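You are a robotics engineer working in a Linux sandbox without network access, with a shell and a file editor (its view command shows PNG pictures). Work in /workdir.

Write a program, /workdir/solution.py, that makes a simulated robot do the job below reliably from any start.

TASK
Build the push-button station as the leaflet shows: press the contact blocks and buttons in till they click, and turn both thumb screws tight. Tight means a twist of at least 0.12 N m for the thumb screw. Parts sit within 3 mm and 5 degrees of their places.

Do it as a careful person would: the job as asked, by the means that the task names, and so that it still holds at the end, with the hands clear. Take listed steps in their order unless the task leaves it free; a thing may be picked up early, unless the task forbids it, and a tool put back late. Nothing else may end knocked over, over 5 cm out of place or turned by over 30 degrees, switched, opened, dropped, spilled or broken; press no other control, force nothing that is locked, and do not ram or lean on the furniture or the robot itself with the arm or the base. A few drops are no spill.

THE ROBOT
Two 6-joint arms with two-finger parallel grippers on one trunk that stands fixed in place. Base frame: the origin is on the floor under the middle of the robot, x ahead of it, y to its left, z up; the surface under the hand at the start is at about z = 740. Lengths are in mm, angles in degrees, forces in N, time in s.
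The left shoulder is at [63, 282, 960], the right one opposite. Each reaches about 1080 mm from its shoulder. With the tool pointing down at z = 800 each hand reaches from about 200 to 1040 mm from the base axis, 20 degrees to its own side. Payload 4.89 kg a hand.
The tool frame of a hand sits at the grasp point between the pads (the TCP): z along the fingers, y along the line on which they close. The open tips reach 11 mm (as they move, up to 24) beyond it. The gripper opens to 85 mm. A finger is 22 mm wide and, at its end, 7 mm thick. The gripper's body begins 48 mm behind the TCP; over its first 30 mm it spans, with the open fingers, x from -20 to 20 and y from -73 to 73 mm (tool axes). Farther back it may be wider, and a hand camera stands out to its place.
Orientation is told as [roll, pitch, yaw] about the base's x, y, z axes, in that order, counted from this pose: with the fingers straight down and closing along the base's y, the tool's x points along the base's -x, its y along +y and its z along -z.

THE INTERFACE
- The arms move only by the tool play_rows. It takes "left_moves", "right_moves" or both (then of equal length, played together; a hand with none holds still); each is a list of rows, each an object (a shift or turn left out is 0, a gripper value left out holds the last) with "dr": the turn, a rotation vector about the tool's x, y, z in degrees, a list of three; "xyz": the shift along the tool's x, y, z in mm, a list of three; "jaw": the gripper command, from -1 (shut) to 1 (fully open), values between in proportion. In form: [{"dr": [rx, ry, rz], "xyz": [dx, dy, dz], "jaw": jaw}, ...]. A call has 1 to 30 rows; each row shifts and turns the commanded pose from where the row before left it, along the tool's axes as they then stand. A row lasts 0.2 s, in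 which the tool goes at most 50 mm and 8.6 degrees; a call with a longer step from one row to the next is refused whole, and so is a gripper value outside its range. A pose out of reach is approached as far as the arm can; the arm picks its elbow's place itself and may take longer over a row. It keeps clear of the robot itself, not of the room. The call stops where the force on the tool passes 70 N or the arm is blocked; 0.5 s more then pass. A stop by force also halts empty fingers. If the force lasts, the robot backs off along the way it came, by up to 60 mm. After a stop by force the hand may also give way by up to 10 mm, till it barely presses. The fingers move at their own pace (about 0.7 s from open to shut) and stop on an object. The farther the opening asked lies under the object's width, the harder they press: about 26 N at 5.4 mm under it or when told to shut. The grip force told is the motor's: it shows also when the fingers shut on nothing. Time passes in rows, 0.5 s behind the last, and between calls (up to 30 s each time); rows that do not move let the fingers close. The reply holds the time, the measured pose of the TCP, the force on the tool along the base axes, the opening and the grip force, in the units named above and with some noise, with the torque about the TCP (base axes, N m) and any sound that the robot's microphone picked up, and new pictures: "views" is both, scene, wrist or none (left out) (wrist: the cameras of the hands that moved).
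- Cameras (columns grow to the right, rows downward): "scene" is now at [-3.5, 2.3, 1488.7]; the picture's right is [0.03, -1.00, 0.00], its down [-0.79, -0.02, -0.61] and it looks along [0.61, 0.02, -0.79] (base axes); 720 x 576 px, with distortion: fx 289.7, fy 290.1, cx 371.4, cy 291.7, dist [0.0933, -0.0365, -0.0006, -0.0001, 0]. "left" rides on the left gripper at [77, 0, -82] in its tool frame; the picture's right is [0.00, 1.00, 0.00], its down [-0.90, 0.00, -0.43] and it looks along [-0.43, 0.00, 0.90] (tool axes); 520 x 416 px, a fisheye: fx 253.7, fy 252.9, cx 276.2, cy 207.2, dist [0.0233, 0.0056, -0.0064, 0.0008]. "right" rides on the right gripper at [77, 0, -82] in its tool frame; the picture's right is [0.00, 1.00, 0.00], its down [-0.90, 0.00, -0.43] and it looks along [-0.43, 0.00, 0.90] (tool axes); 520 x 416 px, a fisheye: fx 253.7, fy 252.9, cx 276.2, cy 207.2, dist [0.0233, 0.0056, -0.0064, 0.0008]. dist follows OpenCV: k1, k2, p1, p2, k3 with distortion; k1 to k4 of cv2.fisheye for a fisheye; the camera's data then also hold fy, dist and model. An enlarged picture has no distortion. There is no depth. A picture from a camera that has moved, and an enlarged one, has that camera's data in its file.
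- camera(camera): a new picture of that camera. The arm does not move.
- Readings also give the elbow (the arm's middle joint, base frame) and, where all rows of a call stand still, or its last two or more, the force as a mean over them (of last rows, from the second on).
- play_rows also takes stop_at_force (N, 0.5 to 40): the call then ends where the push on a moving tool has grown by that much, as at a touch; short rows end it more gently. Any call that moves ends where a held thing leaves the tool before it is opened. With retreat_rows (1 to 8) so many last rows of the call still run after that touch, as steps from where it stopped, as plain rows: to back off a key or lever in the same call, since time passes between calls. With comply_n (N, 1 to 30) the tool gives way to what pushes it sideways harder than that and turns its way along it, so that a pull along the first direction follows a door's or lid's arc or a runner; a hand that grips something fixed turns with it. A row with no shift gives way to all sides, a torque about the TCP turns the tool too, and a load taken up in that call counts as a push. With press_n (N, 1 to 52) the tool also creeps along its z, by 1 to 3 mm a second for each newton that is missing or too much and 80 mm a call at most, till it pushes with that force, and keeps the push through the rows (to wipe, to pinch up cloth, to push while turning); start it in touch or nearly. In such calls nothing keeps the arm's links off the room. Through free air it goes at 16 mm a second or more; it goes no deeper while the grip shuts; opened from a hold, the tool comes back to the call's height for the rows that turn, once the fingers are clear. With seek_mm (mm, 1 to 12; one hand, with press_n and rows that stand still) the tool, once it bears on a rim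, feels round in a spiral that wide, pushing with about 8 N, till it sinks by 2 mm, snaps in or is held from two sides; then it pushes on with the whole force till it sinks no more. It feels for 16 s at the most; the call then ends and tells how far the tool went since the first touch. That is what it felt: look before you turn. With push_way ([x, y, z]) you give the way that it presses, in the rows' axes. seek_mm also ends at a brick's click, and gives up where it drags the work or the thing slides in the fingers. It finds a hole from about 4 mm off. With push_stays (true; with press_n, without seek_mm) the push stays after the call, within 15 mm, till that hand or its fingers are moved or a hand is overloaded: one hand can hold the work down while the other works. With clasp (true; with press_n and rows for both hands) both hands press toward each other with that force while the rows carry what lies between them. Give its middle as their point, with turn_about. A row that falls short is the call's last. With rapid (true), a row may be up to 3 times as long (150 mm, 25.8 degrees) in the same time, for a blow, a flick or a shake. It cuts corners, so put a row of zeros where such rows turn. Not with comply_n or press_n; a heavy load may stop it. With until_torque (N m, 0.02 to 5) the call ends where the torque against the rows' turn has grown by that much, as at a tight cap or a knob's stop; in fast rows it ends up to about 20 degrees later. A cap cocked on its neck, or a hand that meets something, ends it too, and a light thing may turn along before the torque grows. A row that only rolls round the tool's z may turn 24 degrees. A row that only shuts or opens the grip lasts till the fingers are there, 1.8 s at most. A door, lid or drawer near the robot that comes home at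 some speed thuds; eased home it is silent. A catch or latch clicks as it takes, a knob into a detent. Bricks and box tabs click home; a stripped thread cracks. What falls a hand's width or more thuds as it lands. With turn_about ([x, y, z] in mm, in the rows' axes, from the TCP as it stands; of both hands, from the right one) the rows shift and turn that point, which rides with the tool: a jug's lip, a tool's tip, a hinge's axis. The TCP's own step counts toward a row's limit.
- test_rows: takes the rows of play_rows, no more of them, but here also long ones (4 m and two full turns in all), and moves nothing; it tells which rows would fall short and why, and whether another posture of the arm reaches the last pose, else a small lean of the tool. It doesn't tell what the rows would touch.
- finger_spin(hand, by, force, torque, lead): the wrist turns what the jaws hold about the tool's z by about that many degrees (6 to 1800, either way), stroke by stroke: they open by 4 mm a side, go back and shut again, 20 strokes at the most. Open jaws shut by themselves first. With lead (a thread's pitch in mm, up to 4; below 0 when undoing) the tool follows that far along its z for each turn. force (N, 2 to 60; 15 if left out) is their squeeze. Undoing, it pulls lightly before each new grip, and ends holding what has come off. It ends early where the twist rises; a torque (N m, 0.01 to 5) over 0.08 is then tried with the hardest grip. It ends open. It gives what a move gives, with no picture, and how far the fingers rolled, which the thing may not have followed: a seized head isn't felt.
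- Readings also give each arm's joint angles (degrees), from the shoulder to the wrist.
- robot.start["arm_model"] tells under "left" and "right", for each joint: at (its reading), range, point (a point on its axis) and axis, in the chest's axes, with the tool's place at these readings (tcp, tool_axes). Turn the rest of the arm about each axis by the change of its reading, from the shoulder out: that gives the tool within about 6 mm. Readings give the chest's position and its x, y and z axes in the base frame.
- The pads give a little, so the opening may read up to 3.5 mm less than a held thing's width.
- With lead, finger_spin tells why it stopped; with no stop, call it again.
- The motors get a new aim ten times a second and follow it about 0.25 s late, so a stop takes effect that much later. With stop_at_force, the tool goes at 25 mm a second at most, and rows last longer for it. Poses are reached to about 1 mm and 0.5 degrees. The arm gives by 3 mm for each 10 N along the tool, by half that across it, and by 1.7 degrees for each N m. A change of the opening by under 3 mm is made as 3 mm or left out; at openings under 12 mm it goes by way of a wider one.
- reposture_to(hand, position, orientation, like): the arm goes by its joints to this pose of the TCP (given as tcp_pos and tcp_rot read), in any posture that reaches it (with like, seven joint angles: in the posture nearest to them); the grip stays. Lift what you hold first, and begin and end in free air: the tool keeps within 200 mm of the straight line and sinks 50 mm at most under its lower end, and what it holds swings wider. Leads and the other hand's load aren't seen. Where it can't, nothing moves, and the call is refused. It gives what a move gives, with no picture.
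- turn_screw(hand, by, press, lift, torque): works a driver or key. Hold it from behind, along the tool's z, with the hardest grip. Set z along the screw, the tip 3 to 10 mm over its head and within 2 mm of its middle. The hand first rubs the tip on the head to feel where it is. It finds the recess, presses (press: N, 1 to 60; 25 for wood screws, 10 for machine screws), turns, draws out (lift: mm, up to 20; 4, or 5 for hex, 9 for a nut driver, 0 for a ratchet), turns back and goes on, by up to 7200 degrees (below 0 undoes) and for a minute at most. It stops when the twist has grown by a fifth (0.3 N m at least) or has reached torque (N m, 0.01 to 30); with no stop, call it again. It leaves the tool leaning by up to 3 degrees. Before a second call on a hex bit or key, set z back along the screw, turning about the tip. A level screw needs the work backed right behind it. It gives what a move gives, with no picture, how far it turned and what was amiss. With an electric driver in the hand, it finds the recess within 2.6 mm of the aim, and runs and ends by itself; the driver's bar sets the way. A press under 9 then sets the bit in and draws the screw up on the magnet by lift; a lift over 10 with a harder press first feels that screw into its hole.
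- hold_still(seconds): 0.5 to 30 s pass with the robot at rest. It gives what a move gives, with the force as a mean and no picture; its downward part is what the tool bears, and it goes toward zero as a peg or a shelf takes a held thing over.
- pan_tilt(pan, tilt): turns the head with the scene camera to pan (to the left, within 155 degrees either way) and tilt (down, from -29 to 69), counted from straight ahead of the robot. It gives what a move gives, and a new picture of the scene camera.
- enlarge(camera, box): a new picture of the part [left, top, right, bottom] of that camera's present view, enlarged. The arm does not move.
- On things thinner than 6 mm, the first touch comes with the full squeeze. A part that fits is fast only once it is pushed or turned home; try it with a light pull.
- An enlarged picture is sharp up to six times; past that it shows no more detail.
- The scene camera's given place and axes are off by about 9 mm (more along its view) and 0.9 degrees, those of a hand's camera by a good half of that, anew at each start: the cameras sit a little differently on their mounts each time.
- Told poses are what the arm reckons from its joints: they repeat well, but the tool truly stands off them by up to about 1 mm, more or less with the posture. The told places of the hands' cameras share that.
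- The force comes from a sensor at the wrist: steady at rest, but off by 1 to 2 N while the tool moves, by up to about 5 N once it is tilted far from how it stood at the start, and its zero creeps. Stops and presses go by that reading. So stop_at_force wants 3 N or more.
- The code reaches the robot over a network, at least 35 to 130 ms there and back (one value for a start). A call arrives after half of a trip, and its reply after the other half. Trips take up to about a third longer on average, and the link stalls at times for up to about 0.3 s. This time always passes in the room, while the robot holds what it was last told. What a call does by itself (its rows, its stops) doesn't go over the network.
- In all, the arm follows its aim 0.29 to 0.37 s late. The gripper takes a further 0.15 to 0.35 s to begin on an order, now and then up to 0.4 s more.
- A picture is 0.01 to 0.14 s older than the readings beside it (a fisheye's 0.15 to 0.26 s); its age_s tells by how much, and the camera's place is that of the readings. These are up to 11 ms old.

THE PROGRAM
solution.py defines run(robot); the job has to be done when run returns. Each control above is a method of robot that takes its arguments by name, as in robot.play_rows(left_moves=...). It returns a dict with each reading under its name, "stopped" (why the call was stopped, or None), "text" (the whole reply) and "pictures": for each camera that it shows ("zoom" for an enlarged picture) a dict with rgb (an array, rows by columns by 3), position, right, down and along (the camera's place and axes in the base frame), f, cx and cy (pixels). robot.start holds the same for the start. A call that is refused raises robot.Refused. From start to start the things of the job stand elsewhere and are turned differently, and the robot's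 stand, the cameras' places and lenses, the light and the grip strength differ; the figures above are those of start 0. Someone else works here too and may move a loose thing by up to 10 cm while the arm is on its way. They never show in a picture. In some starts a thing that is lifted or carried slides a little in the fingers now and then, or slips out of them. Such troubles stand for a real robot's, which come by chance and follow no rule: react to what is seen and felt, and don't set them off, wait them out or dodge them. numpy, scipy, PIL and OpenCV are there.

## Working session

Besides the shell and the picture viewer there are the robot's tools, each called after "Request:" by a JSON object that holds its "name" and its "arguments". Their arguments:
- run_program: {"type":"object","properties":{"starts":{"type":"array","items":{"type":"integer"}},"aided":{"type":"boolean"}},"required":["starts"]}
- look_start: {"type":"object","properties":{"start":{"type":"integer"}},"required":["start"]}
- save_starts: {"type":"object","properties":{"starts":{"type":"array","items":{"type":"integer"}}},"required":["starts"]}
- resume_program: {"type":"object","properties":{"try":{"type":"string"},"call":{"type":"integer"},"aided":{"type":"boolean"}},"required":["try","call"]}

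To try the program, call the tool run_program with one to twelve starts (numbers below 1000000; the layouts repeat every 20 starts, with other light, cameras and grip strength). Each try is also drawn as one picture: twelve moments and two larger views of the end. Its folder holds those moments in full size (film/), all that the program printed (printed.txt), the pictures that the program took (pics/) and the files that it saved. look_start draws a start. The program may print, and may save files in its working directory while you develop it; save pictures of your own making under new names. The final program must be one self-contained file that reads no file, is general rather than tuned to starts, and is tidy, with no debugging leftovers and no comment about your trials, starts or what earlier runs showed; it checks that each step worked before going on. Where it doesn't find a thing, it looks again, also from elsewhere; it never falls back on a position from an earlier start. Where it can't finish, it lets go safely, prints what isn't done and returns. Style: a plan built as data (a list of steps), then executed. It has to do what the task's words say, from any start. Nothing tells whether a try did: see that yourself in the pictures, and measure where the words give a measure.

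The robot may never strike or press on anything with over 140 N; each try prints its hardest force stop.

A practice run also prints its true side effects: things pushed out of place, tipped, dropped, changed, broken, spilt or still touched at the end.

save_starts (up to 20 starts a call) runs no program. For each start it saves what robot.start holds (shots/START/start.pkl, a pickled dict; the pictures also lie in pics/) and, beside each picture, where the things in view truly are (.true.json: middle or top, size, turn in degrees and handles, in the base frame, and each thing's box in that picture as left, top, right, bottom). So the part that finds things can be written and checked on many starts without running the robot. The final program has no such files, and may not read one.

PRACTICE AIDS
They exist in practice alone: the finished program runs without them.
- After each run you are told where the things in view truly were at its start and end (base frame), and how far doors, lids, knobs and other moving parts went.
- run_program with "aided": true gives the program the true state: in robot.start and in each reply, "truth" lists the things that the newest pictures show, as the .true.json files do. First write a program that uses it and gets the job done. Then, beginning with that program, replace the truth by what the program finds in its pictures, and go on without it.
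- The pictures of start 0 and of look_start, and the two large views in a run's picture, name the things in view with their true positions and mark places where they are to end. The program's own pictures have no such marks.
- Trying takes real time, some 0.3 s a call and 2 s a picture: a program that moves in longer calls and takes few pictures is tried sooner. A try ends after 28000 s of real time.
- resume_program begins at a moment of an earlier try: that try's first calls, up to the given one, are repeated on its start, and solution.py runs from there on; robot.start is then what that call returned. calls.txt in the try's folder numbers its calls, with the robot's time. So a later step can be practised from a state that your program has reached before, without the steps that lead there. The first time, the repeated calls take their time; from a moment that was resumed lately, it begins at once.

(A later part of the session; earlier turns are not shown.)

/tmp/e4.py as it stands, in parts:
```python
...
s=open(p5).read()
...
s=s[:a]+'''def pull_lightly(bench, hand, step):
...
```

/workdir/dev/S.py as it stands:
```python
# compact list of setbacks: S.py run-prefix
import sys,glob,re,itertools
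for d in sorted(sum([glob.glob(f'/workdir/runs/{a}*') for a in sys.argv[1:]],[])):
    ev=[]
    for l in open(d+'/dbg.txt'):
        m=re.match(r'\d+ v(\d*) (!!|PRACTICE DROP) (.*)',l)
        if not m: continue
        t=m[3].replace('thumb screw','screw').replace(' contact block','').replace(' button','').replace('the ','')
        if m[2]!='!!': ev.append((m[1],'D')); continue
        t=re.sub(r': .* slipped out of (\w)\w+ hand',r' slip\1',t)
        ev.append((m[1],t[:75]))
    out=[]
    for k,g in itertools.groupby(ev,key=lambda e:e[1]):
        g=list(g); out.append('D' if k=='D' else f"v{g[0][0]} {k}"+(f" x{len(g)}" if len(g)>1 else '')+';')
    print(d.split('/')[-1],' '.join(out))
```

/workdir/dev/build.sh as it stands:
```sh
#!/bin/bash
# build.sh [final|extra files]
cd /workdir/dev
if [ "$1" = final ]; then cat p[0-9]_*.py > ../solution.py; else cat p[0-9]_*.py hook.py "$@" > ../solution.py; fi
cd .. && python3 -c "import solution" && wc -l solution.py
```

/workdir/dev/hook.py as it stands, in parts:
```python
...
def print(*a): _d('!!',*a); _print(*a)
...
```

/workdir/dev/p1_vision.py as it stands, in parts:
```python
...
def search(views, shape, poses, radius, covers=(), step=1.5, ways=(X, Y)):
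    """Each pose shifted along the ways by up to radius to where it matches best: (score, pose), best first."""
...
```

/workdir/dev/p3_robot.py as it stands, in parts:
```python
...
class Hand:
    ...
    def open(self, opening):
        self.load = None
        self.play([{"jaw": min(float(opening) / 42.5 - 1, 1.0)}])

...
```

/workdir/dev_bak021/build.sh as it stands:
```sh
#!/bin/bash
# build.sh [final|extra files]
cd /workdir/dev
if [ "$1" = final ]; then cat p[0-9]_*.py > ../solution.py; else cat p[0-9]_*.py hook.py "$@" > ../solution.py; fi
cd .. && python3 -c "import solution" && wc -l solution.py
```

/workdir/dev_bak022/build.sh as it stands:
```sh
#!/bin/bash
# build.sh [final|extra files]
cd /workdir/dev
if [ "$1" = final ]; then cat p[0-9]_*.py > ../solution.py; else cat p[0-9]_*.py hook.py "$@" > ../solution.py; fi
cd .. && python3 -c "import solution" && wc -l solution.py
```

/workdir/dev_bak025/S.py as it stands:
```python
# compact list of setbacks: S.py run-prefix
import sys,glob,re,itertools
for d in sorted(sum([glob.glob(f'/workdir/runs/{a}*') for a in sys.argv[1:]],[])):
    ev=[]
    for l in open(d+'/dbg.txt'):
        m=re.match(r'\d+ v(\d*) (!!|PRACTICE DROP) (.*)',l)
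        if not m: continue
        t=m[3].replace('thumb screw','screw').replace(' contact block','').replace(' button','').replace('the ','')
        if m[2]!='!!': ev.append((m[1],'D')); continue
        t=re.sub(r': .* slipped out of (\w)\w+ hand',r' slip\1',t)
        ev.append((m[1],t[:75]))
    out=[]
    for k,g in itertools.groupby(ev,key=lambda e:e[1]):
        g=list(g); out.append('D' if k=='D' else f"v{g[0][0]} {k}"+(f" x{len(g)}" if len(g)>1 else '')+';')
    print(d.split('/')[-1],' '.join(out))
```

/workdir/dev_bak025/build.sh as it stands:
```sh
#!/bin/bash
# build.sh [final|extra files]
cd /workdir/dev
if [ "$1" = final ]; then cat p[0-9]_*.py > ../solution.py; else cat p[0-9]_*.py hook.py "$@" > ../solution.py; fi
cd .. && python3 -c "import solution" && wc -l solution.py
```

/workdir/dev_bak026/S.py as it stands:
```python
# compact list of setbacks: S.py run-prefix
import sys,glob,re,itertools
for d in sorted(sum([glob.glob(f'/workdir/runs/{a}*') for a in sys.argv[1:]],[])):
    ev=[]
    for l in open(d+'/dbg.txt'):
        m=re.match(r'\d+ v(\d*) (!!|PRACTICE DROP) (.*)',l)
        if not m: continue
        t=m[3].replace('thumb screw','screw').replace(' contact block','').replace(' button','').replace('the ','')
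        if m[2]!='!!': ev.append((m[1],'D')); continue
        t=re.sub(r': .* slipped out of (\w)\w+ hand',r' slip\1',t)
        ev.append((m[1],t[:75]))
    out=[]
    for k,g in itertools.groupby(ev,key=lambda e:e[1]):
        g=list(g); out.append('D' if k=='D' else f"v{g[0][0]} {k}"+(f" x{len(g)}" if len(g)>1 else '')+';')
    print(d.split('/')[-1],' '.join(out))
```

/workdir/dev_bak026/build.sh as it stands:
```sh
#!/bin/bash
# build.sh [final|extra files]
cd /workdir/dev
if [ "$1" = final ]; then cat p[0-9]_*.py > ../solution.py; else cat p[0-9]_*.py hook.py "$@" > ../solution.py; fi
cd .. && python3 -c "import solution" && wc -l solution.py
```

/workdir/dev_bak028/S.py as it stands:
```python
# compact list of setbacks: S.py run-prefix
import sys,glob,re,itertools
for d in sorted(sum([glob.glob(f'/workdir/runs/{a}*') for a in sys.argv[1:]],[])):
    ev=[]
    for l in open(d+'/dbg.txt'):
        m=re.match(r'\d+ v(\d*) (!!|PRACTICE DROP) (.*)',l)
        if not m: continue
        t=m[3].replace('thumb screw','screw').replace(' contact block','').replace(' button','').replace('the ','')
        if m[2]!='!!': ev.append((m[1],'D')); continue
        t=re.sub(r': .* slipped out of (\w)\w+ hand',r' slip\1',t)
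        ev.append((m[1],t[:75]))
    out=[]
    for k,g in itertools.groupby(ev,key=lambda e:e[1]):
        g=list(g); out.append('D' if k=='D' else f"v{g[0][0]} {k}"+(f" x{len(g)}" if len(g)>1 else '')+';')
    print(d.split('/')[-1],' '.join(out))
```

Request:
{"name": "run_program", "arguments": {"starts": [60,61,62,63,64,65,66,67,68,69,70,71], "aided": true}}

```text
start 60: the program ran to its end; ended at 1295 s after 495 calls; force stops 0; side effects: none; picture: runs/035_start60/film.png
truly, at the start (base frame, mm): station base middle [569.0, 43.0, 762.0], turned 98.0 degrees; station lid middle [722.0, -23.0, 753.0], turned 63.0 degrees; contact block middle [398.0, 67.0, 747.0], turned 76.0 degrees; push button middle [483.0, 2.0, 756.0], turned 165.0 degrees; contact block middle [390.0, 140.0, 747.0], turned 94.0 degrees; push button middle [593.0, -217.0, 756.0], turned -136.0 degrees; contact block middle [532.0, 277.0, 747.0], turned -151.0 degrees; push button middle [699.0, -268.0, 756.0], turned 133.0 degrees; contact block middle [444.0, 257.0, 747.0], turned 6.0 degrees; mushroom button middle [450.0, -248.0, 762.0], turned -17.0 degrees; thumb screw middle [769.0, 222.0, 759.0], turned 100.0 degrees; thumb screw middle [777.0, 173.0, 759.0], turned 100.0 degrees; screw stand middle [773.0, 198.0, 750.0], turned -80.0 degrees; shipping label middle [663.0, -580.0, 815.0], turned -90.0 degrees
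truly, at the end (base frame, mm): station base middle [572.0, 41.0, 762.0], turned 98.0 degrees; station lid middle [571.0, 50.0, 775.0], turned 98.0 degrees; contact block middle [579.0, -13.0, 758.0], turned 97.0 degrees; push button middle [580.0, -12.0, 791.0], turned 106.0 degrees; contact block middle [573.0, 29.0, 758.0], turned 98.0 degrees; push button middle [574.0, 29.0, 791.0], turned -70.0 degrees; contact block middle [567.0, 71.0, 758.0], turned -82.0 degrees; push button middle [568.0, 71.0, 791.0], turned 67.0 degrees; contact block middle [561.0, 112.0, 758.0], turned 99.0 degrees; mushroom button middle [562.0, 112.0, 796.0], turned -81.0 degrees; thumb screw middle [556.0, 151.0, 787.0], turned 87.0 degrees; thumb screw middle [585.0, -51.0, 787.0], turned 96.0 degrees
first green contact block: the fingers met 0 mm instead of the green block
third green contact block: the green block slipped out of the left hand
The station is built.

start 61: the program ran to its end; ended at 1052 s after 391 calls; force stops 0; side effects: none; picture: runs/035_start61/film.png
truly, at the start (base frame, mm): station base middle [478.0, 136.0, 762.0], turned -160.0 degrees; station lid middle [641.0, -153.0, 753.0], turned -117.0 degrees; contact block middle [489.0, -52.0, 747.0], turned -70.0 degrees; push button middle [409.0, -199.0, 756.0], turned 112.0 degrees; contact block middle [602.0, 319.0, 747.0], turned 107.0 degrees; push button middle [403.0, -106.0, 756.0], turned 141.0 degrees; contact block middle [479.0, 267.0, 747.0], turned 2.0 degrees; push button middle [554.0, 21.0, 756.0], turned -174.0 degrees; contact block middle [435.0, 317.0, 747.0], turned -99.0 degrees; mushroom button middle [503.0, -115.0, 762.0], turned -72.0 degrees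; thumb screw middle [713.0, 218.0, 759.0], turned 68.0 degrees; thumb screw middle [694.0, 172.0, 759.0], turned 68.0 degrees; screw stand middle [704.0, 195.0, 750.0], turned -112.0 degrees; leaflet middle [864.0, -47.0, 873.0], turned -92.0 degrees; shipping label middle [613.0, -530.0, 815.0], turned -90.0 degrees; label feeder middle [651.0, -530.0, 777.0], turned -90.0 degrees
truly, at the end (base frame, mm): station base middle [474.0, 135.0, 762.0], turned -161.0 degrees; station lid middle [466.0, 132.0, 775.0], turned -161.0 degrees; contact block middle [485.0, 139.0, 758.0], turned -161.0 degrees; push button middle [525.0, 153.0, 791.0], turned 114.0 degrees; contact block middle [446.0, 125.0, 758.0], turned 19.0 degrees; push button middle [486.0, 139.0, 791.0], turned 156.0 degrees; contact block middle [525.0, 153.0, 758.0], turned 19.0 degrees; push button middle [446.0, 125.0, 791.0], turned -171.0 degrees; contact block middle [406.0, 111.0, 758.0], turned 19.0 degrees; mushroom button middle [406.0, 112.0, 796.0], turned -65.0 degrees; thumb screw middle [369.0, 98.0, 787.0], turned 35.0 degrees; thumb screw middle [562.0, 166.0, 787.0], turned 43.0 degrees
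The station is built.

start 62: the program ran to its end; ended at 1051 s after 402 calls; force stops 0; side effects: none; picture: runs/035_start62/film.png
truly, at the start (base frame, mm): station base middle [525.0, 35.0, 762.0], turned -91.0 degrees; station lid middle [400.0, -60.0, 753.0], turned 115.0 degrees; contact block middle [646.0, 74.0, 747.0], turned -105.0 degrees; push button middle [612.0, -20.0, 756.0], turned 147.0 degrees; contact block middle [540.0, 389.0, 747.0], turned -59.0 degrees; push button middle [491.0, -336.0, 756.0], turned 139.0 degrees; contact block middle [622.0, 150.0, 747.0], turned -65.0 degrees; push button middle [523.0, -258.0, 756.0], turned 81.0 degrees; contact block middle [528.0, 246.0, 747.0], turned -27.0 degrees; mushroom button middle [344.0, -311.0, 762.0], turned -146.0 degrees; thumb screw middle [655.0, 334.0, 759.0], turned 58.0 degrees; thumb screw middle [629.0, 291.0, 759.0], turned 58.0 degrees; screw stand middle [642.0, 313.0, 750.0], turned -122.0 degrees; shipping label middle [613.0, -530.0, 815.0], turned -90.0 degrees; label feeder middle [651.0, -530.0, 777.0], turned -90.0 degrees; wrist camera middle [503.0, -520.0, 758.0], turned -86.0 degrees
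truly, at the end (base frame, mm): station base middle [526.0, 27.0, 762.0], turned -90.0 degrees; station lid middle [526.0, 19.0, 775.0], turned -90.0 degrees; contact block middle [526.0, 82.0, 758.0], turned 90.0 degrees; push button middle [526.0, 82.0, 791.0], turned 95.0 degrees; contact block middle [525.0, -2.0, 758.0], turned 90.0 degrees; push button middle [526.0, 40.0, 791.0], turned 85.0 degrees; contact block middle [526.0, 40.0, 758.0], turned 90.0 degrees; push button middle [526.0, -2.0, 791.0], turned 153.0 degrees; contact block middle [525.0, -44.0, 758.0], turned 90.0 degrees; mushroom button middle [525.0, -44.0, 796.0], turned -79.0 degrees; thumb screw middle [525.0, -83.0, 787.0], turned 36.0 degrees; thumb screw middle [526.0, 121.0, 787.0], turned 36.0 degrees
The station is built.

start 63: the program ran to its end; ended at 1326 s after 484 calls; force stops 0; side effects: none; picture: runs/035_start63/film.png
truly, at the start (base frame, mm): station base middle [601.0, -58.0, 762.0], turned -174.0 degrees; station lid middle [642.0, -261.0, 753.0], turned 164.0 degrees; contact block middle [482.0, 332.0, 747.0], turned -107.0 degrees; push button middle [417.0, -201.0, 756.0], turned -40.0 degrees; contact block middle [661.0, 173.0, 747.0], turned 52.0 degrees; push button middle [418.0, -106.0, 756.0], turned 174.0 degrees; contact block middle [482.0, 116.0, 747.0], turned -173.0 degrees; push button middle [431.0, -52.0, 756.0], turned 83.0 degrees; contact block middle [735.0, 93.0, 747.0], turned -104.0 degrees; mushroom button middle [395.0, -394.0, 762.0], turned 27.0 degrees; thumb screw middle [644.0, 95.0, 759.0], turned 119.0 degrees; thumb screw middle [668.0, 51.0, 759.0], turned 119.0 degrees; screw stand middle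 [656.0, 73.0, 750.0], turned -61.0 degrees; shipping label middle [663.0, -630.0, 815.0], turned -90.0 degrees; label feeder middle [701.0, -630.0, 777.0], turned -90.0 degrees; wrist camera middle [553.0, -620.0, 758.0], turned -86.0 degrees
truly, at the end (base frame, mm): station base middle [590.0, -75.0, 762.0], turned -173.0 degrees; station lid middle [582.0, -76.0, 775.0], turned -173.0 degrees; contact block middle [561.0, -79.0, 758.0], turned 8.0 degrees; push button middle [644.0, -68.0, 791.0], turned -46.0 degrees; contact block middle [602.0, -73.0, 758.0], turned 8.0 degrees; push button middle [603.0, -74.0, 791.0], turned 178.0 degrees; contact block middle [644.0, -68.0, 758.0], turned 8.0 degrees; push button middle [561.0, -79.0, 791.0], turned 85.0 degrees; contact block middle [519.0, -84.0, 758.0], turned 7.0 degrees; mushroom button middle [519.0, -84.0, 796.0], turned 32.0 degrees; thumb screw middle [480.0, -89.0, 787.0], turned 78.0 degrees; thumb screw middle [683.0, -63.0, 787.0], turned 89.0 degrees
first green contact block: the fingers met 0 mm instead of the green block
red contact block: the red block did not go in
red contact block: the red block did not go in
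red contact block: the red block did not go in
The station is built.

start 64: the program ran to its end; ended at 1160 s after 423 calls; force stops 0; side effects: none; picture: runs/035_start64/film.png
truly, at the start (base frame, mm): station base middle [582.0, 71.0, 762.0], turned -92.0 degrees; station lid middle [742.0, 202.0, 753.0], turned -86.0 degrees; contact block middle [672.0, -8.0, 747.0], turned -91.0 degrees; push button middle [540.0, -202.0, 756.0], turned 111.0 degrees; contact block middle [500.0, 338.0, 747.0], turned -37.0 degrees; push button middle [499.0, 27.0, 756.0], turned -150.0 degrees; contact block middle [399.0, 238.0, 747.0], turned 37.0 degrees; push button middle [671.0, -248.0, 756.0], turned 82.0 degrees; contact block middle [664.0, 309.0, 747.0], turned -87.0 degrees; mushroom button middle [551.0, -141.0, 762.0], turned -98.0 degrees; thumb screw middle [604.0, 295.0, 759.0], turned 74.0 degrees; thumb screw middle [590.0, 247.0, 759.0], turned 74.0 degrees; shipping label middle [663.0, -480.0, 815.0], turned -90.0 degrees; screw stand middle [597.0, 271.0, 750.0], turned -106.0 degrees; label feeder middle [701.0, -480.0, 777.0], turned -90.0 degrees; wrist camera middle [553.0, -470.0, 758.0], turned -86.0 degrees
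truly, at the end (base frame, mm): station base middle [576.0, 69.0, 762.0], turned -95.0 degrees; station lid middle [575.0, 61.0, 775.0], turned -95.0 degrees; contact block middle [581.0, 124.0, 758.0], turned -95.0 degrees; push button middle [581.0, 123.0, 791.0], turned 164.0 degrees; contact block middle [574.0, 40.0, 758.0], turned 85.0 degrees; push button middle [577.0, 82.0, 791.0], turned -95.0 degrees; contact block middle [577.0, 82.0, 758.0], turned 86.0 degrees; push button middle [574.0, 40.0, 791.0], turned 129.0 degrees; contact block middle [570.0, -2.0, 758.0], turned 85.0 degrees; mushroom button middle [570.0, -2.0, 796.0], turned -52.0 degrees; thumb screw middle [567.0, -41.0, 787.0], turned 42.0 degrees; thumb screw middle [584.0, 163.0, 787.0], turned 49.0 degrees
white button: the white button has been moved
The station is built.

start 65: the program ran to its end; ended at 1047 s after 390 calls; force stops 0; side effects: none; picture: runs/035_start65/film.png
truly, at the start (base frame, mm): station base middle [458.0, 19.0, 762.0], turned -88.0 degrees; station lid middle [584.0, 50.0, 753.0], turned -112.0 degrees; contact block middle [371.0, 144.0, 747.0], turned -65.0 degrees; push button middle [491.0, -276.0, 756.0], turned 74.0 degrees; contact block middle [623.0, 258.0, 747.0], turned 31.0 degrees; push button middle [384.0, -432.0, 756.0], turned 136.0 degrees; contact block middle [355.0, 74.0, 747.0], turned 83.0 degrees; push button middle [380.0, 8.0, 756.0], turned -43.0 degrees; contact block middle [343.0, 316.0, 747.0], turned 63.0 degrees; mushroom button middle [406.0, -141.0, 762.0], turned -1.0 degrees; thumb screw middle [510.0, 306.0, 759.0], turned 114.0 degrees; thumb screw middle [531.0, 260.0, 759.0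], turned 114.0 degrees; shipping label middle [563.0, -580.0, 815.0], turned -90.0 degrees; label feeder middle [601.0, -580.0, 777.0], turned -90.0 degrees; leaflet middle [787.0, 100.0, 873.0], turned -91.0 degrees; wrist camera middle [453.0, -570.0, 758.0], turned -86.0 degrees
truly, at the end (base frame, mm): station base middle [458.0, 20.0, 762.0], turned -88.0 degrees; station lid middle [459.0, 11.0, 775.0], turned -88.0 degrees; contact block middle [458.0, 32.0, 758.0], turned 92.0 degrees; push button middle [456.0, 74.0, 791.0], turned 143.0 degrees; contact block middle [459.0, -10.0, 758.0], turned 92.0 degrees; push button middle [458.0, 32.0, 791.0], turned -178.0 degrees; contact block middle [456.0, 74.0, 758.0], turned 92.0 degrees; push button middle [459.0, -10.0, 791.0], turned 15.0 degrees; contact block middle [461.0, -52.0, 758.0], turned 92.0 degrees; mushroom button middle [461.0, -52.0, 796.0], turned 53.0 degrees; thumb screw middle [462.0, -91.0, 787.0], turned 104.0 degrees; thumb screw middle [455.0, 113.0, 787.0], turned 89.0 degrees
The station is built.

start 66: the program ran to its end; ended at 1195 s after 472 calls; force stops 0; side effects: none; picture: runs/035_start66/film.png
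truly, at the start (base frame, mm): station base middle [708.0, -278.0, 762.0], turned 174.0 degrees; station lid middle [701.0, -93.0, 753.0], turned 83.0 degrees; contact block middle [548.0, 12.0, 747.0], turned 73.0 degrees; push button middle [465.0, -146.0, 756.0], turned -95.0 degrees; contact block middle [513.0, 271.0, 747.0], turned 109.0 degrees; push button middle [658.0, -366.0, 756.0], turned -116.0 degrees; contact block middle [686.0, 79.0, 747.0], turned 61.0 degrees; push button middle [584.0, -88.0, 756.0], turned -96.0 degrees; contact block middle [590.0, 304.0, 747.0], turned -13.0 degrees; mushroom button middle [544.0, -425.0, 762.0], turned 109.0 degrees; thumb screw middle [724.0, 216.0, 759.0], turned 91.0 degrees; thumb screw middle [724.0, 166.0, 759.0], turned 91.0 degrees; stick box middle [490.0, -525.0, 754.0], turned -90.0 degrees; sensor box middle [490.0, -618.0, 758.0], turned -90.0 degrees; wrist camera middle [603.0, -570.0, 758.0], turned -86.0 degrees; screw stand middle [724.0, 191.0, 750.0], turned -89.0 degrees
truly, at the end (base frame, mm): station base middle [707.0, -280.0, 762.0], turned 174.0 degrees; station lid middle [698.0, -279.0, 775.0], turned 175.0 degrees; contact block middle [761.0, -285.0, 758.0], turned 175.0 degrees; push button middle [761.0, -285.0, 791.0], turned -90.0 degrees; contact block middle [677.0, -277.0, 758.0], turned 174.0 degrees; push button middle [719.0, -281.0, 791.0], turned -114.0 degrees; contact block middle [719.0, -281.0, 758.0], turned 175.0 degrees; push button middle [677.0, -277.0, 791.0], turned -92.0 degrees; contact block middle [635.0, -273.0, 758.0], turned -6.0 degrees; mushroom button middle [635.0, -273.0, 796.0], turned 100.0 degrees; thumb screw middle [597.0, -269.0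, 787.0], turned 67.0 degrees; thumb screw middle [800.0, -289.0, 787.0], turned 77.0 degrees
third green contact block: the green block has been moved
red contact block: the red block slipped out of the right hand
The station is built.

start 67: the program ran to its end; ended at 1036 s after 391 calls; force stops 0; side effects: none; picture: runs/035_start67/film.png
truly, at the start (base frame, mm): station base middle [430.0, 265.0, 762.0], turned -107.0 degrees; station lid middle [621.0, 68.0, 753.0], turned -85.0 degrees; contact block middle [703.0, 316.0, 747.0], turned 73.0 degrees; push button middle [534.0, -379.0, 756.0], turned 22.0 degrees; contact block middle [619.0, 285.0, 747.0], turned 82.0 degrees; push button middle [419.0, -51.0, 756.0], turned -8.0 degrees; contact block middle [296.0, 44.0, 747.0], turned 131.0 degrees; push button middle [303.0, 177.0, 756.0], turned 52.0 degrees; contact block middle [318.0, 237.0, 747.0], turned 94.0 degrees; mushroom button middle [456.0, -132.0, 762.0], turned -128.0 degrees; thumb screw middle [555.0, 338.0, 759.0], turned 86.0 degrees; thumb screw middle [552.0, 288.0, 759.0], turned 86.0 degrees; screw stand middle [554.0, 313.0, 750.0], turned -94.0 degrees; shipping label middle [563.0, -530.0, 815.0], turned -90.0 degrees; label feeder middle [601.0, -530.0, 777.0], turned -90.0 degrees; wrist camera middle [453.0, -520.0, 758.0], turned -86.0 degrees
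truly, at the end (base frame, mm): station base middle [430.0, 266.0, 762.0], turned -108.0 degrees; station lid middle [427.0, 258.0, 775.0], turned -108.0 degrees; contact block middle [420.0, 238.0, 758.0], turned 71.0 degrees; push button middle [447.0, 318.0, 791.0], turned 94.0 degrees; contact block middle [446.0, 318.0, 758.0], turned 71.0 degrees; push button middle [434.0, 278.0, 791.0], turned 61.0 degrees; contact block middle [433.0, 278.0, 758.0], turned 71.0 degrees; push button middle [421.0, 238.0, 791.0], turned 118.0 degrees; contact block middle [407.0, 198.0, 758.0], turned 71.0 degrees; mushroom button middle [408.0, 198.0, 796.0], turned -95.0 degrees; thumb screw middle [395.0, 161.0, 787.0], turned 80.0 degrees; thumb screw middle [459.0, 355.0, 787.0], turned 42.0 degrees
The station is built.

start 68: the program ran to its end; ended at 1166 s after 436 calls; force stops 0; side effects: none; picture: runs/035_start68/film.png
truly, at the start (base frame, mm): station base middle [447.0, 61.0, 762.0], turned 85.0 degrees; station lid middle [565.0, -8.0, 753.0], turned 91.0 degrees; contact block middle [648.0, 169.0, 747.0], turned -44.0 degrees; push button middle [373.0, -247.0, 756.0], turned -46.0 degrees; contact block middle [498.0, 366.0, 747.0], turned -75.0 degrees; push button middle [534.0, -382.0, 756.0], turned -82.0 degrees; contact block middle [326.0, 192.0, 747.0], turned 0.0 degrees; push button middle [328.0, -65.0, 756.0], turned -38.0 degrees; contact block middle [596.0, 241.0, 747.0], turned -134.0 degrees; mushroom button middle [574.0, -290.0, 762.0], turned -68.0 degrees; thumb screw middle [525.0, 294.0, 759.0], turned 71.0 degrees; thumb screw middle [509.0, 246.0, 759.0], turned 71.0 degrees; shipping label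 middle [563.0, -580.0, 815.0], turned -90.0 degrees; screw stand middle [517.0, 270.0, 750.0], turned -109.0 degrees; label feeder middle [601.0, -580.0, 777.0], turned -90.0 degrees; leaflet middle [803.0, 49.0, 873.0], turned -89.0 degrees
truly, at the end (base frame, mm): station base middle [443.0, 60.0, 762.0], turned 84.0 degrees; station lid middle [444.0, 68.0, 775.0], turned 84.0 degrees; contact block middle [442.0, 47.0, 758.0], turned 83.0 degrees; push button middle [438.0, 5.0, 791.0], turned 18.0 degrees; contact block middle [446.0, 89.0, 758.0], turned 84.0 degrees; push button middle [442.0, 47.0, 791.0], turned -138.0 degrees; contact block middle [438.0, 5.0, 758.0], turned 83.0 degrees; push button middle [447.0, 89.0, 791.0], turned -101.0 degrees; contact block middle [451.0, 131.0, 758.0], turned 84.0 degrees; mushroom button middle [451.0, 131.0, 796.0], turned -5.0 degrees; thumb screw middle [455.0, 170.0, 787.0], turned 45.0 degrees; thumb screw middle [434.0, -33.0, 787.0], turned 44.0 degrees
red contact block: the red block has been moved
The station is built.

start 69: the program ran to its end; ended at 1154 s after 455 calls; force stops 0; side effects: none; picture: runs/035_start69/film.png
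truly, at the start (base frame, mm): station base middle [437.0, -8.0, 762.0], turned -80.0 degrees; station lid middle [629.0, 99.0, 753.0], turned 78.0 degrees; contact block middle [533.0, 185.0, 747.0], turned -56.0 degrees; push button middle [525.0, -16.0, 756.0], turned 131.0 degrees; contact block middle [541.0, 53.0, 747.0], turned 95.0 degrees; push button middle [621.0, -98.0, 756.0], turned -50.0 degrees; contact block middle [469.0, 296.0, 747.0], turned -161.0 degrees; push button middle [365.0, -302.0, 756.0], turned -111.0 degrees; contact block middle [391.0, 268.0, 747.0], turned 90.0 degrees; mushroom button middle [433.0, -209.0, 762.0], turned 147.0 degrees; thumb screw middle [525.0, 317.0, 759.0], turned 93.0 degrees; thumb screw middle [527.0, 267.0, 759.0], turned 93.0 degrees; leaflet middle [840.0, 171.0, 873.0], turned -98.0 degrees; screw stand middle [526.0, 292.0, 750.0], turned -87.0 degrees; shipping label middle [613.0, -480.0, 815.0], turned -90.0 degrees; stick box middle [390.0, -425.0, 754.0], turned -90.0 degrees
truly, at the end (base frame, mm): station base middle [434.0, -10.0, 762.0], turned -79.0 degrees; station lid middle [435.0, -19.0, 775.0], turned -80.0 degrees; contact block middle [431.0, 2.0, 758.0], turned 100.0 degrees; push button middle [424.0, 43.0, 791.0], turned 84.0 degrees; contact block middle [424.0, 43.0, 758.0], turned 101.0 degrees; push button middle [431.0, 2.0, 791.0], turned 17.0 degrees; contact block middle [439.0, -39.0, 758.0], turned 101.0 degrees; push button middle [439.0, -39.0, 791.0], turned -171.0 degrees; contact block middle [447.0, -80.0, 758.0], turned 100.0 degrees; mushroom button middle [447.0, -81.0, 796.0], turned -148.0 degrees; thumb screw middle [454.0, -119.0, 787.0], turned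 -145.0 degrees; thumb screw middle [417.0, 82.0, 787.0], turned 80.0 degrees
second green contact block: the green block did not go in
second thumb screw: the thumb screw slipped out of the left hand
The station is built.

start 70: the program ran to its end; ended at 1096 s after 394 calls; force stops 0; side effects: none; picture: runs/035_start70/film.png
truly, at the start (base frame, mm): station base middle [351.0, -14.0, 762.0], turned -87.0 degrees; station lid middle [599.0, 8.0, 753.0], turned 74.0 degrees; contact block middle [438.0, 270.0, 747.0], turned -151.0 degrees; push button middle [495.0, -241.0, 756.0], turned -7.0 degrees; contact block middle [746.0, 320.0, 747.0], turned -75.0 degrees; push button middle [467.0, -118.0, 756.0], turned -108.0 degrees; contact block middle [420.0, 169.0, 747.0], turned 133.0 degrees; push button middle [619.0, -223.0, 756.0], turned -125.0 degrees; contact block middle [571.0, 376.0, 747.0], turned 74.0 degrees; mushroom button middle [449.0, 3.0, 762.0], turned -30.0 degrees; thumb screw middle [533.0, 257.0, 759.0], turned 113.0 degrees; thumb screw middle [553.0, 211.0, 759.0], turned 113.0 degrees; shipping label middle [613.0, -580.0, 815.0], turned -90.0 degrees; screw stand middle [543.0, 234.0, 750.0], turned -67.0 degrees; wrist camera middle [503.0, -570.0, 758.0], turned -86.0 degrees; stick box middle [390.0, -525.0, 754.0], turned -90.0 degrees
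truly, at the end (base frame, mm): station base middle [349.0, -14.0, 762.0], turned -87.0 degrees; station lid middle [350.0, -22.0, 775.0], turned -87.0 degrees; contact block middle [349.0, -1.0, 758.0], turned 93.0 degrees; push button middle [346.0, 41.0, 791.0], turned -70.0 degrees; contact block middle [351.0, -43.0, 758.0], turned 93.0 degrees; push button middle [349.0, -1.0, 791.0], turned -49.0 degrees; contact block middle [346.0, 41.0, 758.0], turned 93.0 degrees; push button middle [351.0, -43.0, 791.0], turned 172.0 degrees; contact block middle [353.0, -85.0, 758.0], turned 94.0 degrees; mushroom button middle [353.0, -85.0, 796.0], turned 29.0 degrees; thumb screw middle [355.0, -124.0, 787.0], turned 94.0 degrees; thumb screw middle [344.0, 80.0, 787.0], turned 92.0 degrees
The station is built.

start 71: the program ran to its end; ended at 1108 s after 423 calls; force stops 0; side effects: none; picture: runs/035_start71/film.png
truly, at the start (base frame, mm): station base middle [448.0, 86.0, 762.0], turned -85.0 degrees; station lid middle [656.0, -83.0, 753.0], turned -72.0 degrees; contact block middle [506.0, 265.0, 747.0], turned -168.0 degrees; push button middle [543.0, -70.0, 756.0], turned 147.0 degrees; contact block middle [602.0, 91.0, 747.0], turned -86.0 degrees; push button middle [392.0, -132.0, 756.0], turned -43.0 degrees; contact block middle [450.0, 335.0, 747.0], turned -97.0 degrees; push button middle [394.0, -372.0, 756.0], turned 120.0 degrees; contact block middle [648.0, 245.0, 747.0], turned -94.0 degrees; mushroom button middle [409.0, -264.0, 762.0], turned -121.0 degrees; thumb screw middle [638.0, 350.0, 759.0], turned 114.0 degrees; thumb screw middle [659.0, 304.0, 759.0], turned 114.0 degrees; screw stand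 middle [648.0, 327.0, 750.0], turned -66.0 degrees; stick box middle [440.0, -475.0, 754.0], turned -90.0 degrees; shipping label middle [663.0, -530.0, 815.0], turned -90.0 degrees; wrist camera middle [553.0, -520.0, 758.0], turned -86.0 degrees
truly, at the end (base frame, mm): station base middle [448.0, 83.0, 762.0], turned -85.0 degrees; station lid middle [449.0, 74.0, 775.0], turned -85.0 degrees; contact block middle [447.0, 95.0, 758.0], turned 95.0 degrees; push button middle [444.0, 137.0, 791.0], turned 158.0 degrees; contact block middle [443.0, 137.0, 758.0], turned 95.0 degrees; push button middle [447.0, 95.0, 791.0], turned -89.0 degrees; contact block middle [450.0, 53.0, 758.0], turned 94.0 degrees; push button middle [451.0, 53.0, 791.0], turned 71.0 degrees; contact block middle [454.0, 12.0, 758.0], turned 95.0 degrees; mushroom button middle [454.0, 12.0, 796.0], turned 174.0 degrees; thumb screw middle [457.0, -27.0, 787.0], turned 83.0 degrees; thumb screw middle [440.0, 176.0, 787.0], turned 104.0 degrees
green button: the green button has been moved
The station is built.
```

```bash
cd /workdir; python3 dev/S.py 035; grep -h FITTED runs/035_*/dbg.txt | awk '{print $NF}' | sort | uniq -c; grep -n "did not go in" runs/035_start63/dbg.txt runs/035_start69/dbg.txt
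```

```text
035_start60 v11 first green: fingers met 0 mm instead of green block; v29 third green slipl; v83 The station is built.;
035_start61 v61 The station is built.;
035_start62 v61 The station is built.;
035_start63 v11 first green: fingers met 0 mm instead of green block; v36 red: red block did not go in x3; v77 The station is built.;
035_start64 v56 white: white has been moved; v69 The station is built.;
035_start65 v61 The station is built.;
035_start66 v21 third green: green block has been moved; v35 red slipr; v78 The station is built.;
035_start67 v61 The station is built.;
035_start68 v26 red: red block has been moved; v69 The station is built.;
035_start69 v18 second green: green block did not go in; v43 second screw slipl; v71 The station is built.;
035_start70 v61 The station is built.;
035_start71 v48 green: green has been moved; v69 The station is built.;
    132 0
runs/035_start63/dbg.txt:86:484 v36 !! red contact block: the red block did not go in
runs/035_start63/dbg.txt:94:516 v37 !! red contact block: the red block did not go in
runs/035_start63/dbg.txt:102:546 v38 !! red contact block: the red block did not go in
runs/035_start69/dbg.txt:41:232 v18 !! second green contact block: the green block did not go in
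```

```bash
cd /workdir; n=$(grep -n "did not go in" runs/035_start63/dbg.txt | head -1 | cut -d: -f1); sed -n "$((n-32)),$((n+62))p" runs/035_start63/dbg.txt | cut -c1-220
```

```text
344 v29 take  -> None left green block pass32 31.8 mid[0.2, 0.0, 19.0] pitch89.7 lean0 
348 v29 feel  -> 0.41 [-0.3  0.3 -0.2] 
350 v30 check_load left  -> None mid[1.1, -0.0, 17.7] pitch88.4 s0.91 err[-0.4, 0.4, -1.3] truetilt 45 vs 44 
360 v30 feel  -> 0.69 [-0.2  0.   0.7] 
362 v30 take  -> None right green block fit14 14.1 mid[-0.3, 0.0, 25.2] pitch0.3 lean44 
376 v31 check_load right  -> None mid[-0.1, 0.1, 24.1] pitch0.1 s0.56 err[0.4, 0.5, -1.4] truetilt 1 vs 0 
376 v31 sight_station  -> [592.2, -63.5, 739.8]/[-0.0, -0.0, -174.6] s0.92/0.31/0.43/0.51/0.64 (1.7s)
382 v31 feel  -> 0.77 [-0.4  0.1 -0.6] 
387 v31    play_rows {'stopped': 'stopped in row 4 (right hand): touch'}
387 v31 feel  -> 7.29 [0.2 0.8 7.3] 
399 v31    play_rows {'stopped': 'stopped in row 2 (right hand): it sank and bears again, or is held from two sides', 'the right tool went since the first touch': [-4.8, 0.1, -2.9]}
399 v31 press right 7 -> None [566.5 -64.7 782.8] 
402 v31    play_rows {'heard': 'snap'}
402 v31 press right 19 -> None [566.9 -64.6 781.7] 
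405 v31 FITTED green block contact block [-5.3, -0.5, 0.0] tilt 0
405 v31 carry_out  third green contact block -> True  (4.8s)
410 v32 survey  -> None <station t0 [592.2, -63.5, 751.0] y-174.6 s0.00> clutter 0  
416 v33 measure  left <red block t90 [737.1, 96.3, 747.0] y-103.8 s0.72> -> <red block t90 [735.7, 94.8, 747.0] y-103.9 s0.97>  
427 v34 feel  -> 0.37 [-0.3  0.2 -0.2] 
429 v34 take  -> None left red block pass32 31.8 mid[-0.1, 0.0, 19.3] pitch-90.1 lean0 
432 v34 feel  -> 0.33 [-0.3  0.2  0. ] 
435 v35 check_load left  -> None mid[0.9, -0.0, 16.9] pitch-90.1 s0.56 err[1.6, -0.4, -1.9] truetilt 45 vs 45 
447 v35 feel  -> 0.20 [-0.2 -0.1  0.1] 
448 v35 take  -> None right red block fit14 14.1 mid[0.2, 0.0, 24.9] pitch-0.3 lean45 
461 v36 check_load right  -> None mid[0.2, 0.1, 20.8] pitch-0.1 s0.48 err[0.5, 1.0, -2.7] truetilt 0 vs 0 
461 v36 sight_station  -> [588.2, -64.4, 739.8]/[-0.0, -0.0, -174.8] s0.89/0.38/0.33/0.47/0.54 (1.5s)
467 v36    play_rows {'stopped': 'stopped in row 6 (right hand): touch'}
467 v36 feel  -> 0.69 [0.1 0.1 0.7] 
472 v36    play_rows {'stopped': 'stopped in row 3 (right hand): touch'}
472 v36 feel  -> 9.77 [0.  0.1 9.8] 
484 v36    play_rows {'stopped': 'stopped in row 2 (right hand): it sank and bears again, or is held from two sides', 'the right tool went since the first touch': [-1.9, -5.6, -3.8]}
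484 v36 press right 7 -> None [523.4 -75.9 781.1] 
484 v36 !! red contact block: the red block did not go in
488 v37 check_load right  -> None mid[-0.6, 0.2, 22.0] pitch-10.0 s0.49 err[-0.5, 0.6, -1.7] truetilt 0 vs 10 
488 v37 sight_station  -> [586.4, -69.6, 739.9]/[-0.0, -0.0, -173.2] s0.91/0.39/0.32/0.54/0.58 (1.8s)
494 v37 feel  -> 0.49 [-0.2 -0.5 -0.1] 
499 v37    play_rows {'stopped': 'stopped in row 4 (right hand): touch'}
499 v37 feel  -> 6.65 [-0.1 -0.3  6.6] 
516 v37    play_rows {'the right tool went since the first touch': [-0.1, -1.1, -0.9]}
516 v37 press right 7 -> None [522.8 -74.1 781.5] 
516 v37 !! red contact block: the red block did not go in
519 v38 check_load right  -> None mid[-0.5, 0.2, 21.8] pitch-10.1 s0.49 err[0.0, 1.4, -2.1] truetilt 10 vs 0 
519 v38 sight_station  -> [586.7, -72.5, 739.9]/[-0.0, -0.0, -172.8] s0.92/0.35/0.29/0.54/0.56 (1.5s)
525 v38 feel  -> 0.52 [-0.2 -0.5 -0. ] 
529 v38    play_rows {'stopped': 'stopped in row 4 (right hand): touch'}
529 v38 feel  -> 6.78 [0.2 0.5 6.8] 
546 v38    play_rows {'the right tool went since the first touch': [-4.4, -2.3, -0.8]}
546 v38 press right 7 -> None [519.4 -78.  781.7] 
546 v38 !! red contact block: the red block did not go in
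556 v38    play_rows {'stopped': 'stopped in row 16 (right hand): touch'}
556 v38 feel  -> 5.04 [-0.2 -0.4  5. ] 
560 v38 set_down  right -> None  
564 v39 survey  -> None <red block t0 [541.4, 85.3, 752.5] y30.5 s0.57> <station t0 [586.7, -72.5, 751.0] y-172.8 s0.00> clutter 0  (6.1s)
589 v42 locate  left red block [541.4, 85.3, 752.5] 48.50 -> <red block t0 [541.4, 85.4, 752.5] y30.2 s0.89> true contact block err[-0.6, 0.4, 0.0] tilt 0 (1.5s)
600 v43 feel  -> 0.43 [-0.1  0.1  0.4] 
601 v43 take  -> None left red block fit14 14.1 mid[-0.0, 0.0, 25.2] pitch0.0 lean0 
604 v43 feel  -> 0.25 [-0.2 -0.2  0. ] 
609 v44 check_load left  -> None mid[-0.0, -0.1, 25.1] pitch-0.0 s0.48 err[-0.1, -0.4, -0.4] truetilt 0 vs 0 
609 v44 sight_station  -> [581.7, -75.6, 740.2]/[-0.0, -0.0, -172.7] s0.82/0.31/0.29/0.47/0.49 (1.6s)
614 v44 feel  -> 0.59 [ 0.5  0.2 -0.1] 
620 v44    play_rows {'stopped': 'stopped in row 6 (left hand): touch'}
620 v44 feel  -> 2.96 [-0.5  0.1  2.9] 
623 v44    play_rows {'heard': 'snap'}
623 v44 press left 19 -> None [518.8 -83.4 781.7] 
626 v44 FITTED red block contact block [-0.2, -0.3, 0.0] tilt 0
626 v44 carry_out  red contact block -> True  (19.9s)
626 v44 carry_out  check of the first green contact block -> True  
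626 v44 carry_out  check of the second green contact block -> True  
626 v44 carry_out  check of the third green contact block -> True  
626 v44 carry_out  check of the red contact block -> True  
631 v45 survey  -> None <station t0 [581.7, -75.6, 751.0] y-172.7 s0.00> clutter 0  
637 v46 measure  right <lid t0 [643.0, -261.7, 753.0] y164.5 s0.00> -> <lid t0 [642.6, -261.7, 753.0] y164.5 s0.88>  (6.6s)
652 v47 feel  -> 0.68 [-0.6  0.2 -0.4] 
654 v47 take  -> None right lid fit58 58.1 mid[-0.5, 0.0, 14.1] pitch-0.2 lean0 
657 v47 feel  -> 0.51 [0.1 0.4 0.3] 
660 v48 check_load right  -> None mid[-0.6, 0.0, 13.8] pitch-0.1 s0.55 err[-0.7, -0.4, 2.0] truetilt 0 vs 0 
660 v48 sight_station  -> [582.2, -76.9, 739.9]/[-0.0, -0.0, -173.0] s0.78/0.40/0.39/0.37/0.39 (2.6s)
667 v48 feel  -> 0.31 [0.1 0.3 0.2] 
675 v48    play_rows {'stopped': 'stopped in row 15 (right hand): touch'}
675 v48 feel  -> 2.15 [0.5 0.4 2.1] 
678 v48 press right 8 -> None [582.2 -76.5 788.6] 
683 v49 sight_station  -> [582.6, -76.4, 739.8]/[-0.0, -0.0, -172.8] s0.82/0.39/0.40/0.43/0.39 (1.0s)
683 v49 misfit  right lid -> [0.04 -0.34 0.17]  (1.2s)
683 v49 FITTED lid station lid [-0.6, 0.4, 2.0] tilt 0
683 v49 carry_out  lid -> True  (12.9s)
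683 v49 carry_out  check under the lid -> True  
683 v49 carry_out  check of the first green contact block -> True  
683 v49 carry_out  check of the second green contact block -> True  
683 v49 carry_out  check of the third green contact block -> True  
683 v49 carry_out  check of the red contact block -> True  
683 v49 carry_out  check of the lid -> True  
689 v50 survey  -> None <station t0 [582.6, -76.4, 775.0] y-172.8 s0.00> clutter 0  
696 v51 measure  left <thumb screw t0 [668.6, 51.3, 767.0] y-1.4 s0.96> -> <thumb screw t0 [668.1, 51.0, 767.0] y2.7 s0.91>  
706 v52 feel  -> 1.28 [ 0.6 -0.8  0.8] 
708 v52 take  -> None left thumb screw fit17.7 18.1 mid[0.9, 0.0, 24.5] pitch0.0 lean0 
```

```bash
cd /workdir; sed -n "28,56p" runs/035_start69/dbg.txt | cut -c1-200; echo; grep -h -A1 "check_load" runs/035_*/dbg.txt | grep -B1 sight_station | grep check_load | sed -E 's/.*mid(\[[^]]*\]) pitch([-0-9.]+) s([0-9.]+) err(\[[^]]*\]).*/\1 \2 \3 \4/' | head -0
python3 - <<'E'
import re,glob,numpy as np
rows=[]
for f in sorted(glob.glob('/workdir/runs/035_*/dbg.txt')):
    L=open(f).read().split('\n'); kind=None
    for i,l in enumerate(L):
        m=re.search(r'take  -> None (\w+) (.*) (fit|pass|lift)([\d.]+) ',l)
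        if m: kind=m[2]; use=m[3]; t=re.search(r'mid\[(.*?)\]',l)[1]; lean=re.search(r'lean(\d+)',l)[1]
        m=re.search(r'check_load (\w+)  -> None mid\[(.*?)\] pitch([-\d.]+) s([-\d.]+) err\[(.*?)\] truetilt (\d+) vs (\d+)',l)
        if m and use=='fit' and 'block' in kind:
            rows.append((f.split('/')[-2][-2:],kind[:3],lean,t,m[2],m[3],m[4],m[5],m[6],m[7]))
for r in rows:
    e=np.array(eval(r[7]))
    if abs(e[2])>1.4 or abs(e[0])>1: print(r)
print(len(rows)); E=np.array([eval(r[7]) for r in rows]); print(E.mean(0),E.std(0))
E
```

```text
188 v16 feel  -> 0.51 [-0.5  0.1  0.2] 
189 v16 take  -> None left green block pass32 32.0 mid[-0.3, 0.0, 19.7] pitch-89.8 lean0 
192 v16 feel  -> 1.01 [-0.1  1.   0.3] 
195 v17 check_load left  -> None mid[-0.3, 0.1, 20.1] pitch-90.1 s0.65 err[-0.7, -0.3, 0.9] truetilt 45 vs 45 
205 v17 feel  -> 1.03 [-0.8 -0.   0.6] 
206 v17 take  -> None right green block fit14 14.0 mid[-0.9, 0.0, 25.2] pitch0.2 lean45 
218 v18 check_load right  -> None mid[-1.0, 0.2, 25.2] pitch0.1 s0.78 err[-0.2, 0.1, -0.9] truetilt 1 vs 0 
218 v18 sight_station  -> [437.3, -19.2, 739.9]/[0.0, 0.0, -79.0] s0.86/0.27/0.36/0.56/0.51 (1.3s)
222 v18 feel  -> 1.04 [0.5 0.6 0.7] 
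227 v18    play_rows {'stopped': 'stopped in row 3 (right hand): touch'}
227 v18 feel  -> 7.40 [ 0.3 -0.4  7.4] 
232 v18    play_rows {'stopped': 'stopped in row 2 (right hand): it sank and bears again, or is held from two sides', 'the right tool went since the first touch': [-1.7, 0.3, -0.3]}
232 v18 press right 7 -> None [430.9   1.1 786.7] 
232 v18 !! second green contact block: the green block did not go in
235 v19 check_load right  -> None mid[-1.5, 0.2, 25.6] pitch-1.7 s0.81 err[-0.2, 0.2, 0.3] truetilt 1 vs 2 
235 v19 sight_station  -> [437.2, -19.2, 739.9]/[0.0, 0.0, -79.3] s0.88/0.29/0.27/0.58/0.52 (1.5s)
240 v19 feel  -> 0.47 [-0.   0.1 -0.4] 
245 v19    play_rows {'stopped': 'stopped in row 5 (right hand): touch'}
245 v19 feel  -> 3.57 [-0.2 -0.3  3.6] 
247 v19    play_rows {'heard': 'snap'}
247 v19 press right 19 -> None [431.6   1.  781.9] 
250 v19 FITTED green block contact block [-0.3, -0.4, 0.0] tilt 0
250 v19 carry_out  second green contact block -> True  (7.0s)
255 v20 survey  -> None <station t0 [437.2, -19.2, 751.0] y-79.3 s0.00> clutter 3995  (1.0s)
260 v21 measure  left <green block t90 [471.2, 297.4, 747.0] y-161.3 s0.72> -> <green block t90 [470.3, 296.1, 747.0] y-161.4 s0.97>  
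269 v22 feel  -> 1.15 [-0.9  0.2 -0.7] 
270 v22 take  -> None left green block pass32 32.0 mid[-0.8, 0.0, 18.9] pitch89.8 lean0 
273 v22 feel  -> 1.21 [ 0.9 -0.5 -0.7] 
277 v23 check_load left  -> None mid[-0.9, 0.0, 19.2] pitch88.3 s0.92 err[1.2, -0.4, -2.5] truetilt 44 vs 43 

('63', 'red', '45', '0.2, 0.0, 24.9', '0.2, 0.1, 20.8', '-0.1', '0.48', '0.5, 1.0, -2.7', '0', '0')
('63', 'red', '45', '0.2, 0.0, 24.9', '-0.6, 0.2, 22.0', '-10.0', '0.49', '-0.5, 0.6, -1.7', '0', '10')
('63', 'red', '45', '0.2, 0.0, 24.9', '-0.5, 0.2, 21.8', '-10.1', '0.49', '0.0, 1.4, -2.1', '10', '0')
('66', 'red', '46', '0.3, 0.0, 25.0', '0.5, 0.1, 24.8', '-0.2', '0.68', '-0.6, 0.5, 1.6', '1', '0')
('68', 'gre', '47', '-0.1, 0.0, 25.1', '-1.3, -0.1, 23.8', '0.1', '0.78', '-1.1, 0.2, 0.9', '2', '0')
('71', 'gre', '45', '-0.1, 0.0, 25.2', '0.3, -0.1, 25.8', '-0.2', '0.79', '1.1, 0.1, -0.5', '0', '1')
52
[-0.00384615  0.23269231 -0.13653846] [0.47715565 0.42639867 0.81548212]
```

```bash
cd /workdir; rm -rf dev_bak035; cp -r dev dev_bak035; dev/build.sh final; cp solution.py /tmp/final_035.py; awk 'length>130' solution.py; python3 -m pyflakes solution.py 2>&1 | head; grep -n -i -E "open\(|pickle|truth|debug|trial|start [0-9]|run 0" solution.py; python3 - <<'E'
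import ast,re
src=open('/workdir/solution.py').read(); t=ast.parse(src)
names=[n.name for n in ast.walk(t) if isinstance(n,(ast.FunctionDef,ast.ClassDef))]
for n in t.body:
    if isinstance(n,ast.Assign):
        for x in ast.walk(n):
            if isinstance(x,ast.Name) and isinstance(x.ctx,ast.Store): names.append(x.id)
for n in sorted(set(names)):
    if len(re.findall(r'\b'+n+r'\b',src))<2: print('unused',n)
E
```

```text
1843 solution.py
python3.13: No module named pyflakes
343:        def misses(trial):
344:            move = nudged(pose, trial, axes) @ now.inverse()
1023:    def open(self, opening):
1035:        self.open(self.opening + 7)
1044:            self.open(max(found, grip.width) + 7)
unused __call__
unused __matmul__
unused run
```

```bash
cd /workdir; sed -i 's/def misses(trial):/def misses(guess):/; s/nudged(pose, trial, axes)/nudged(pose, guess, axes)/' dev/p1_vision.py; dev/build.sh final; cp solution.py /tmp/final_035.py; grep -n "guess" solution.py; md5sum solution.py
```

```text
1843 solution.py
343:        def misses(guess):
344:            move = nudged(pose, guess, axes) @ now.inverse()
33ef7a2d738b5c329f9966f29ac2a5ce  solution.py
```

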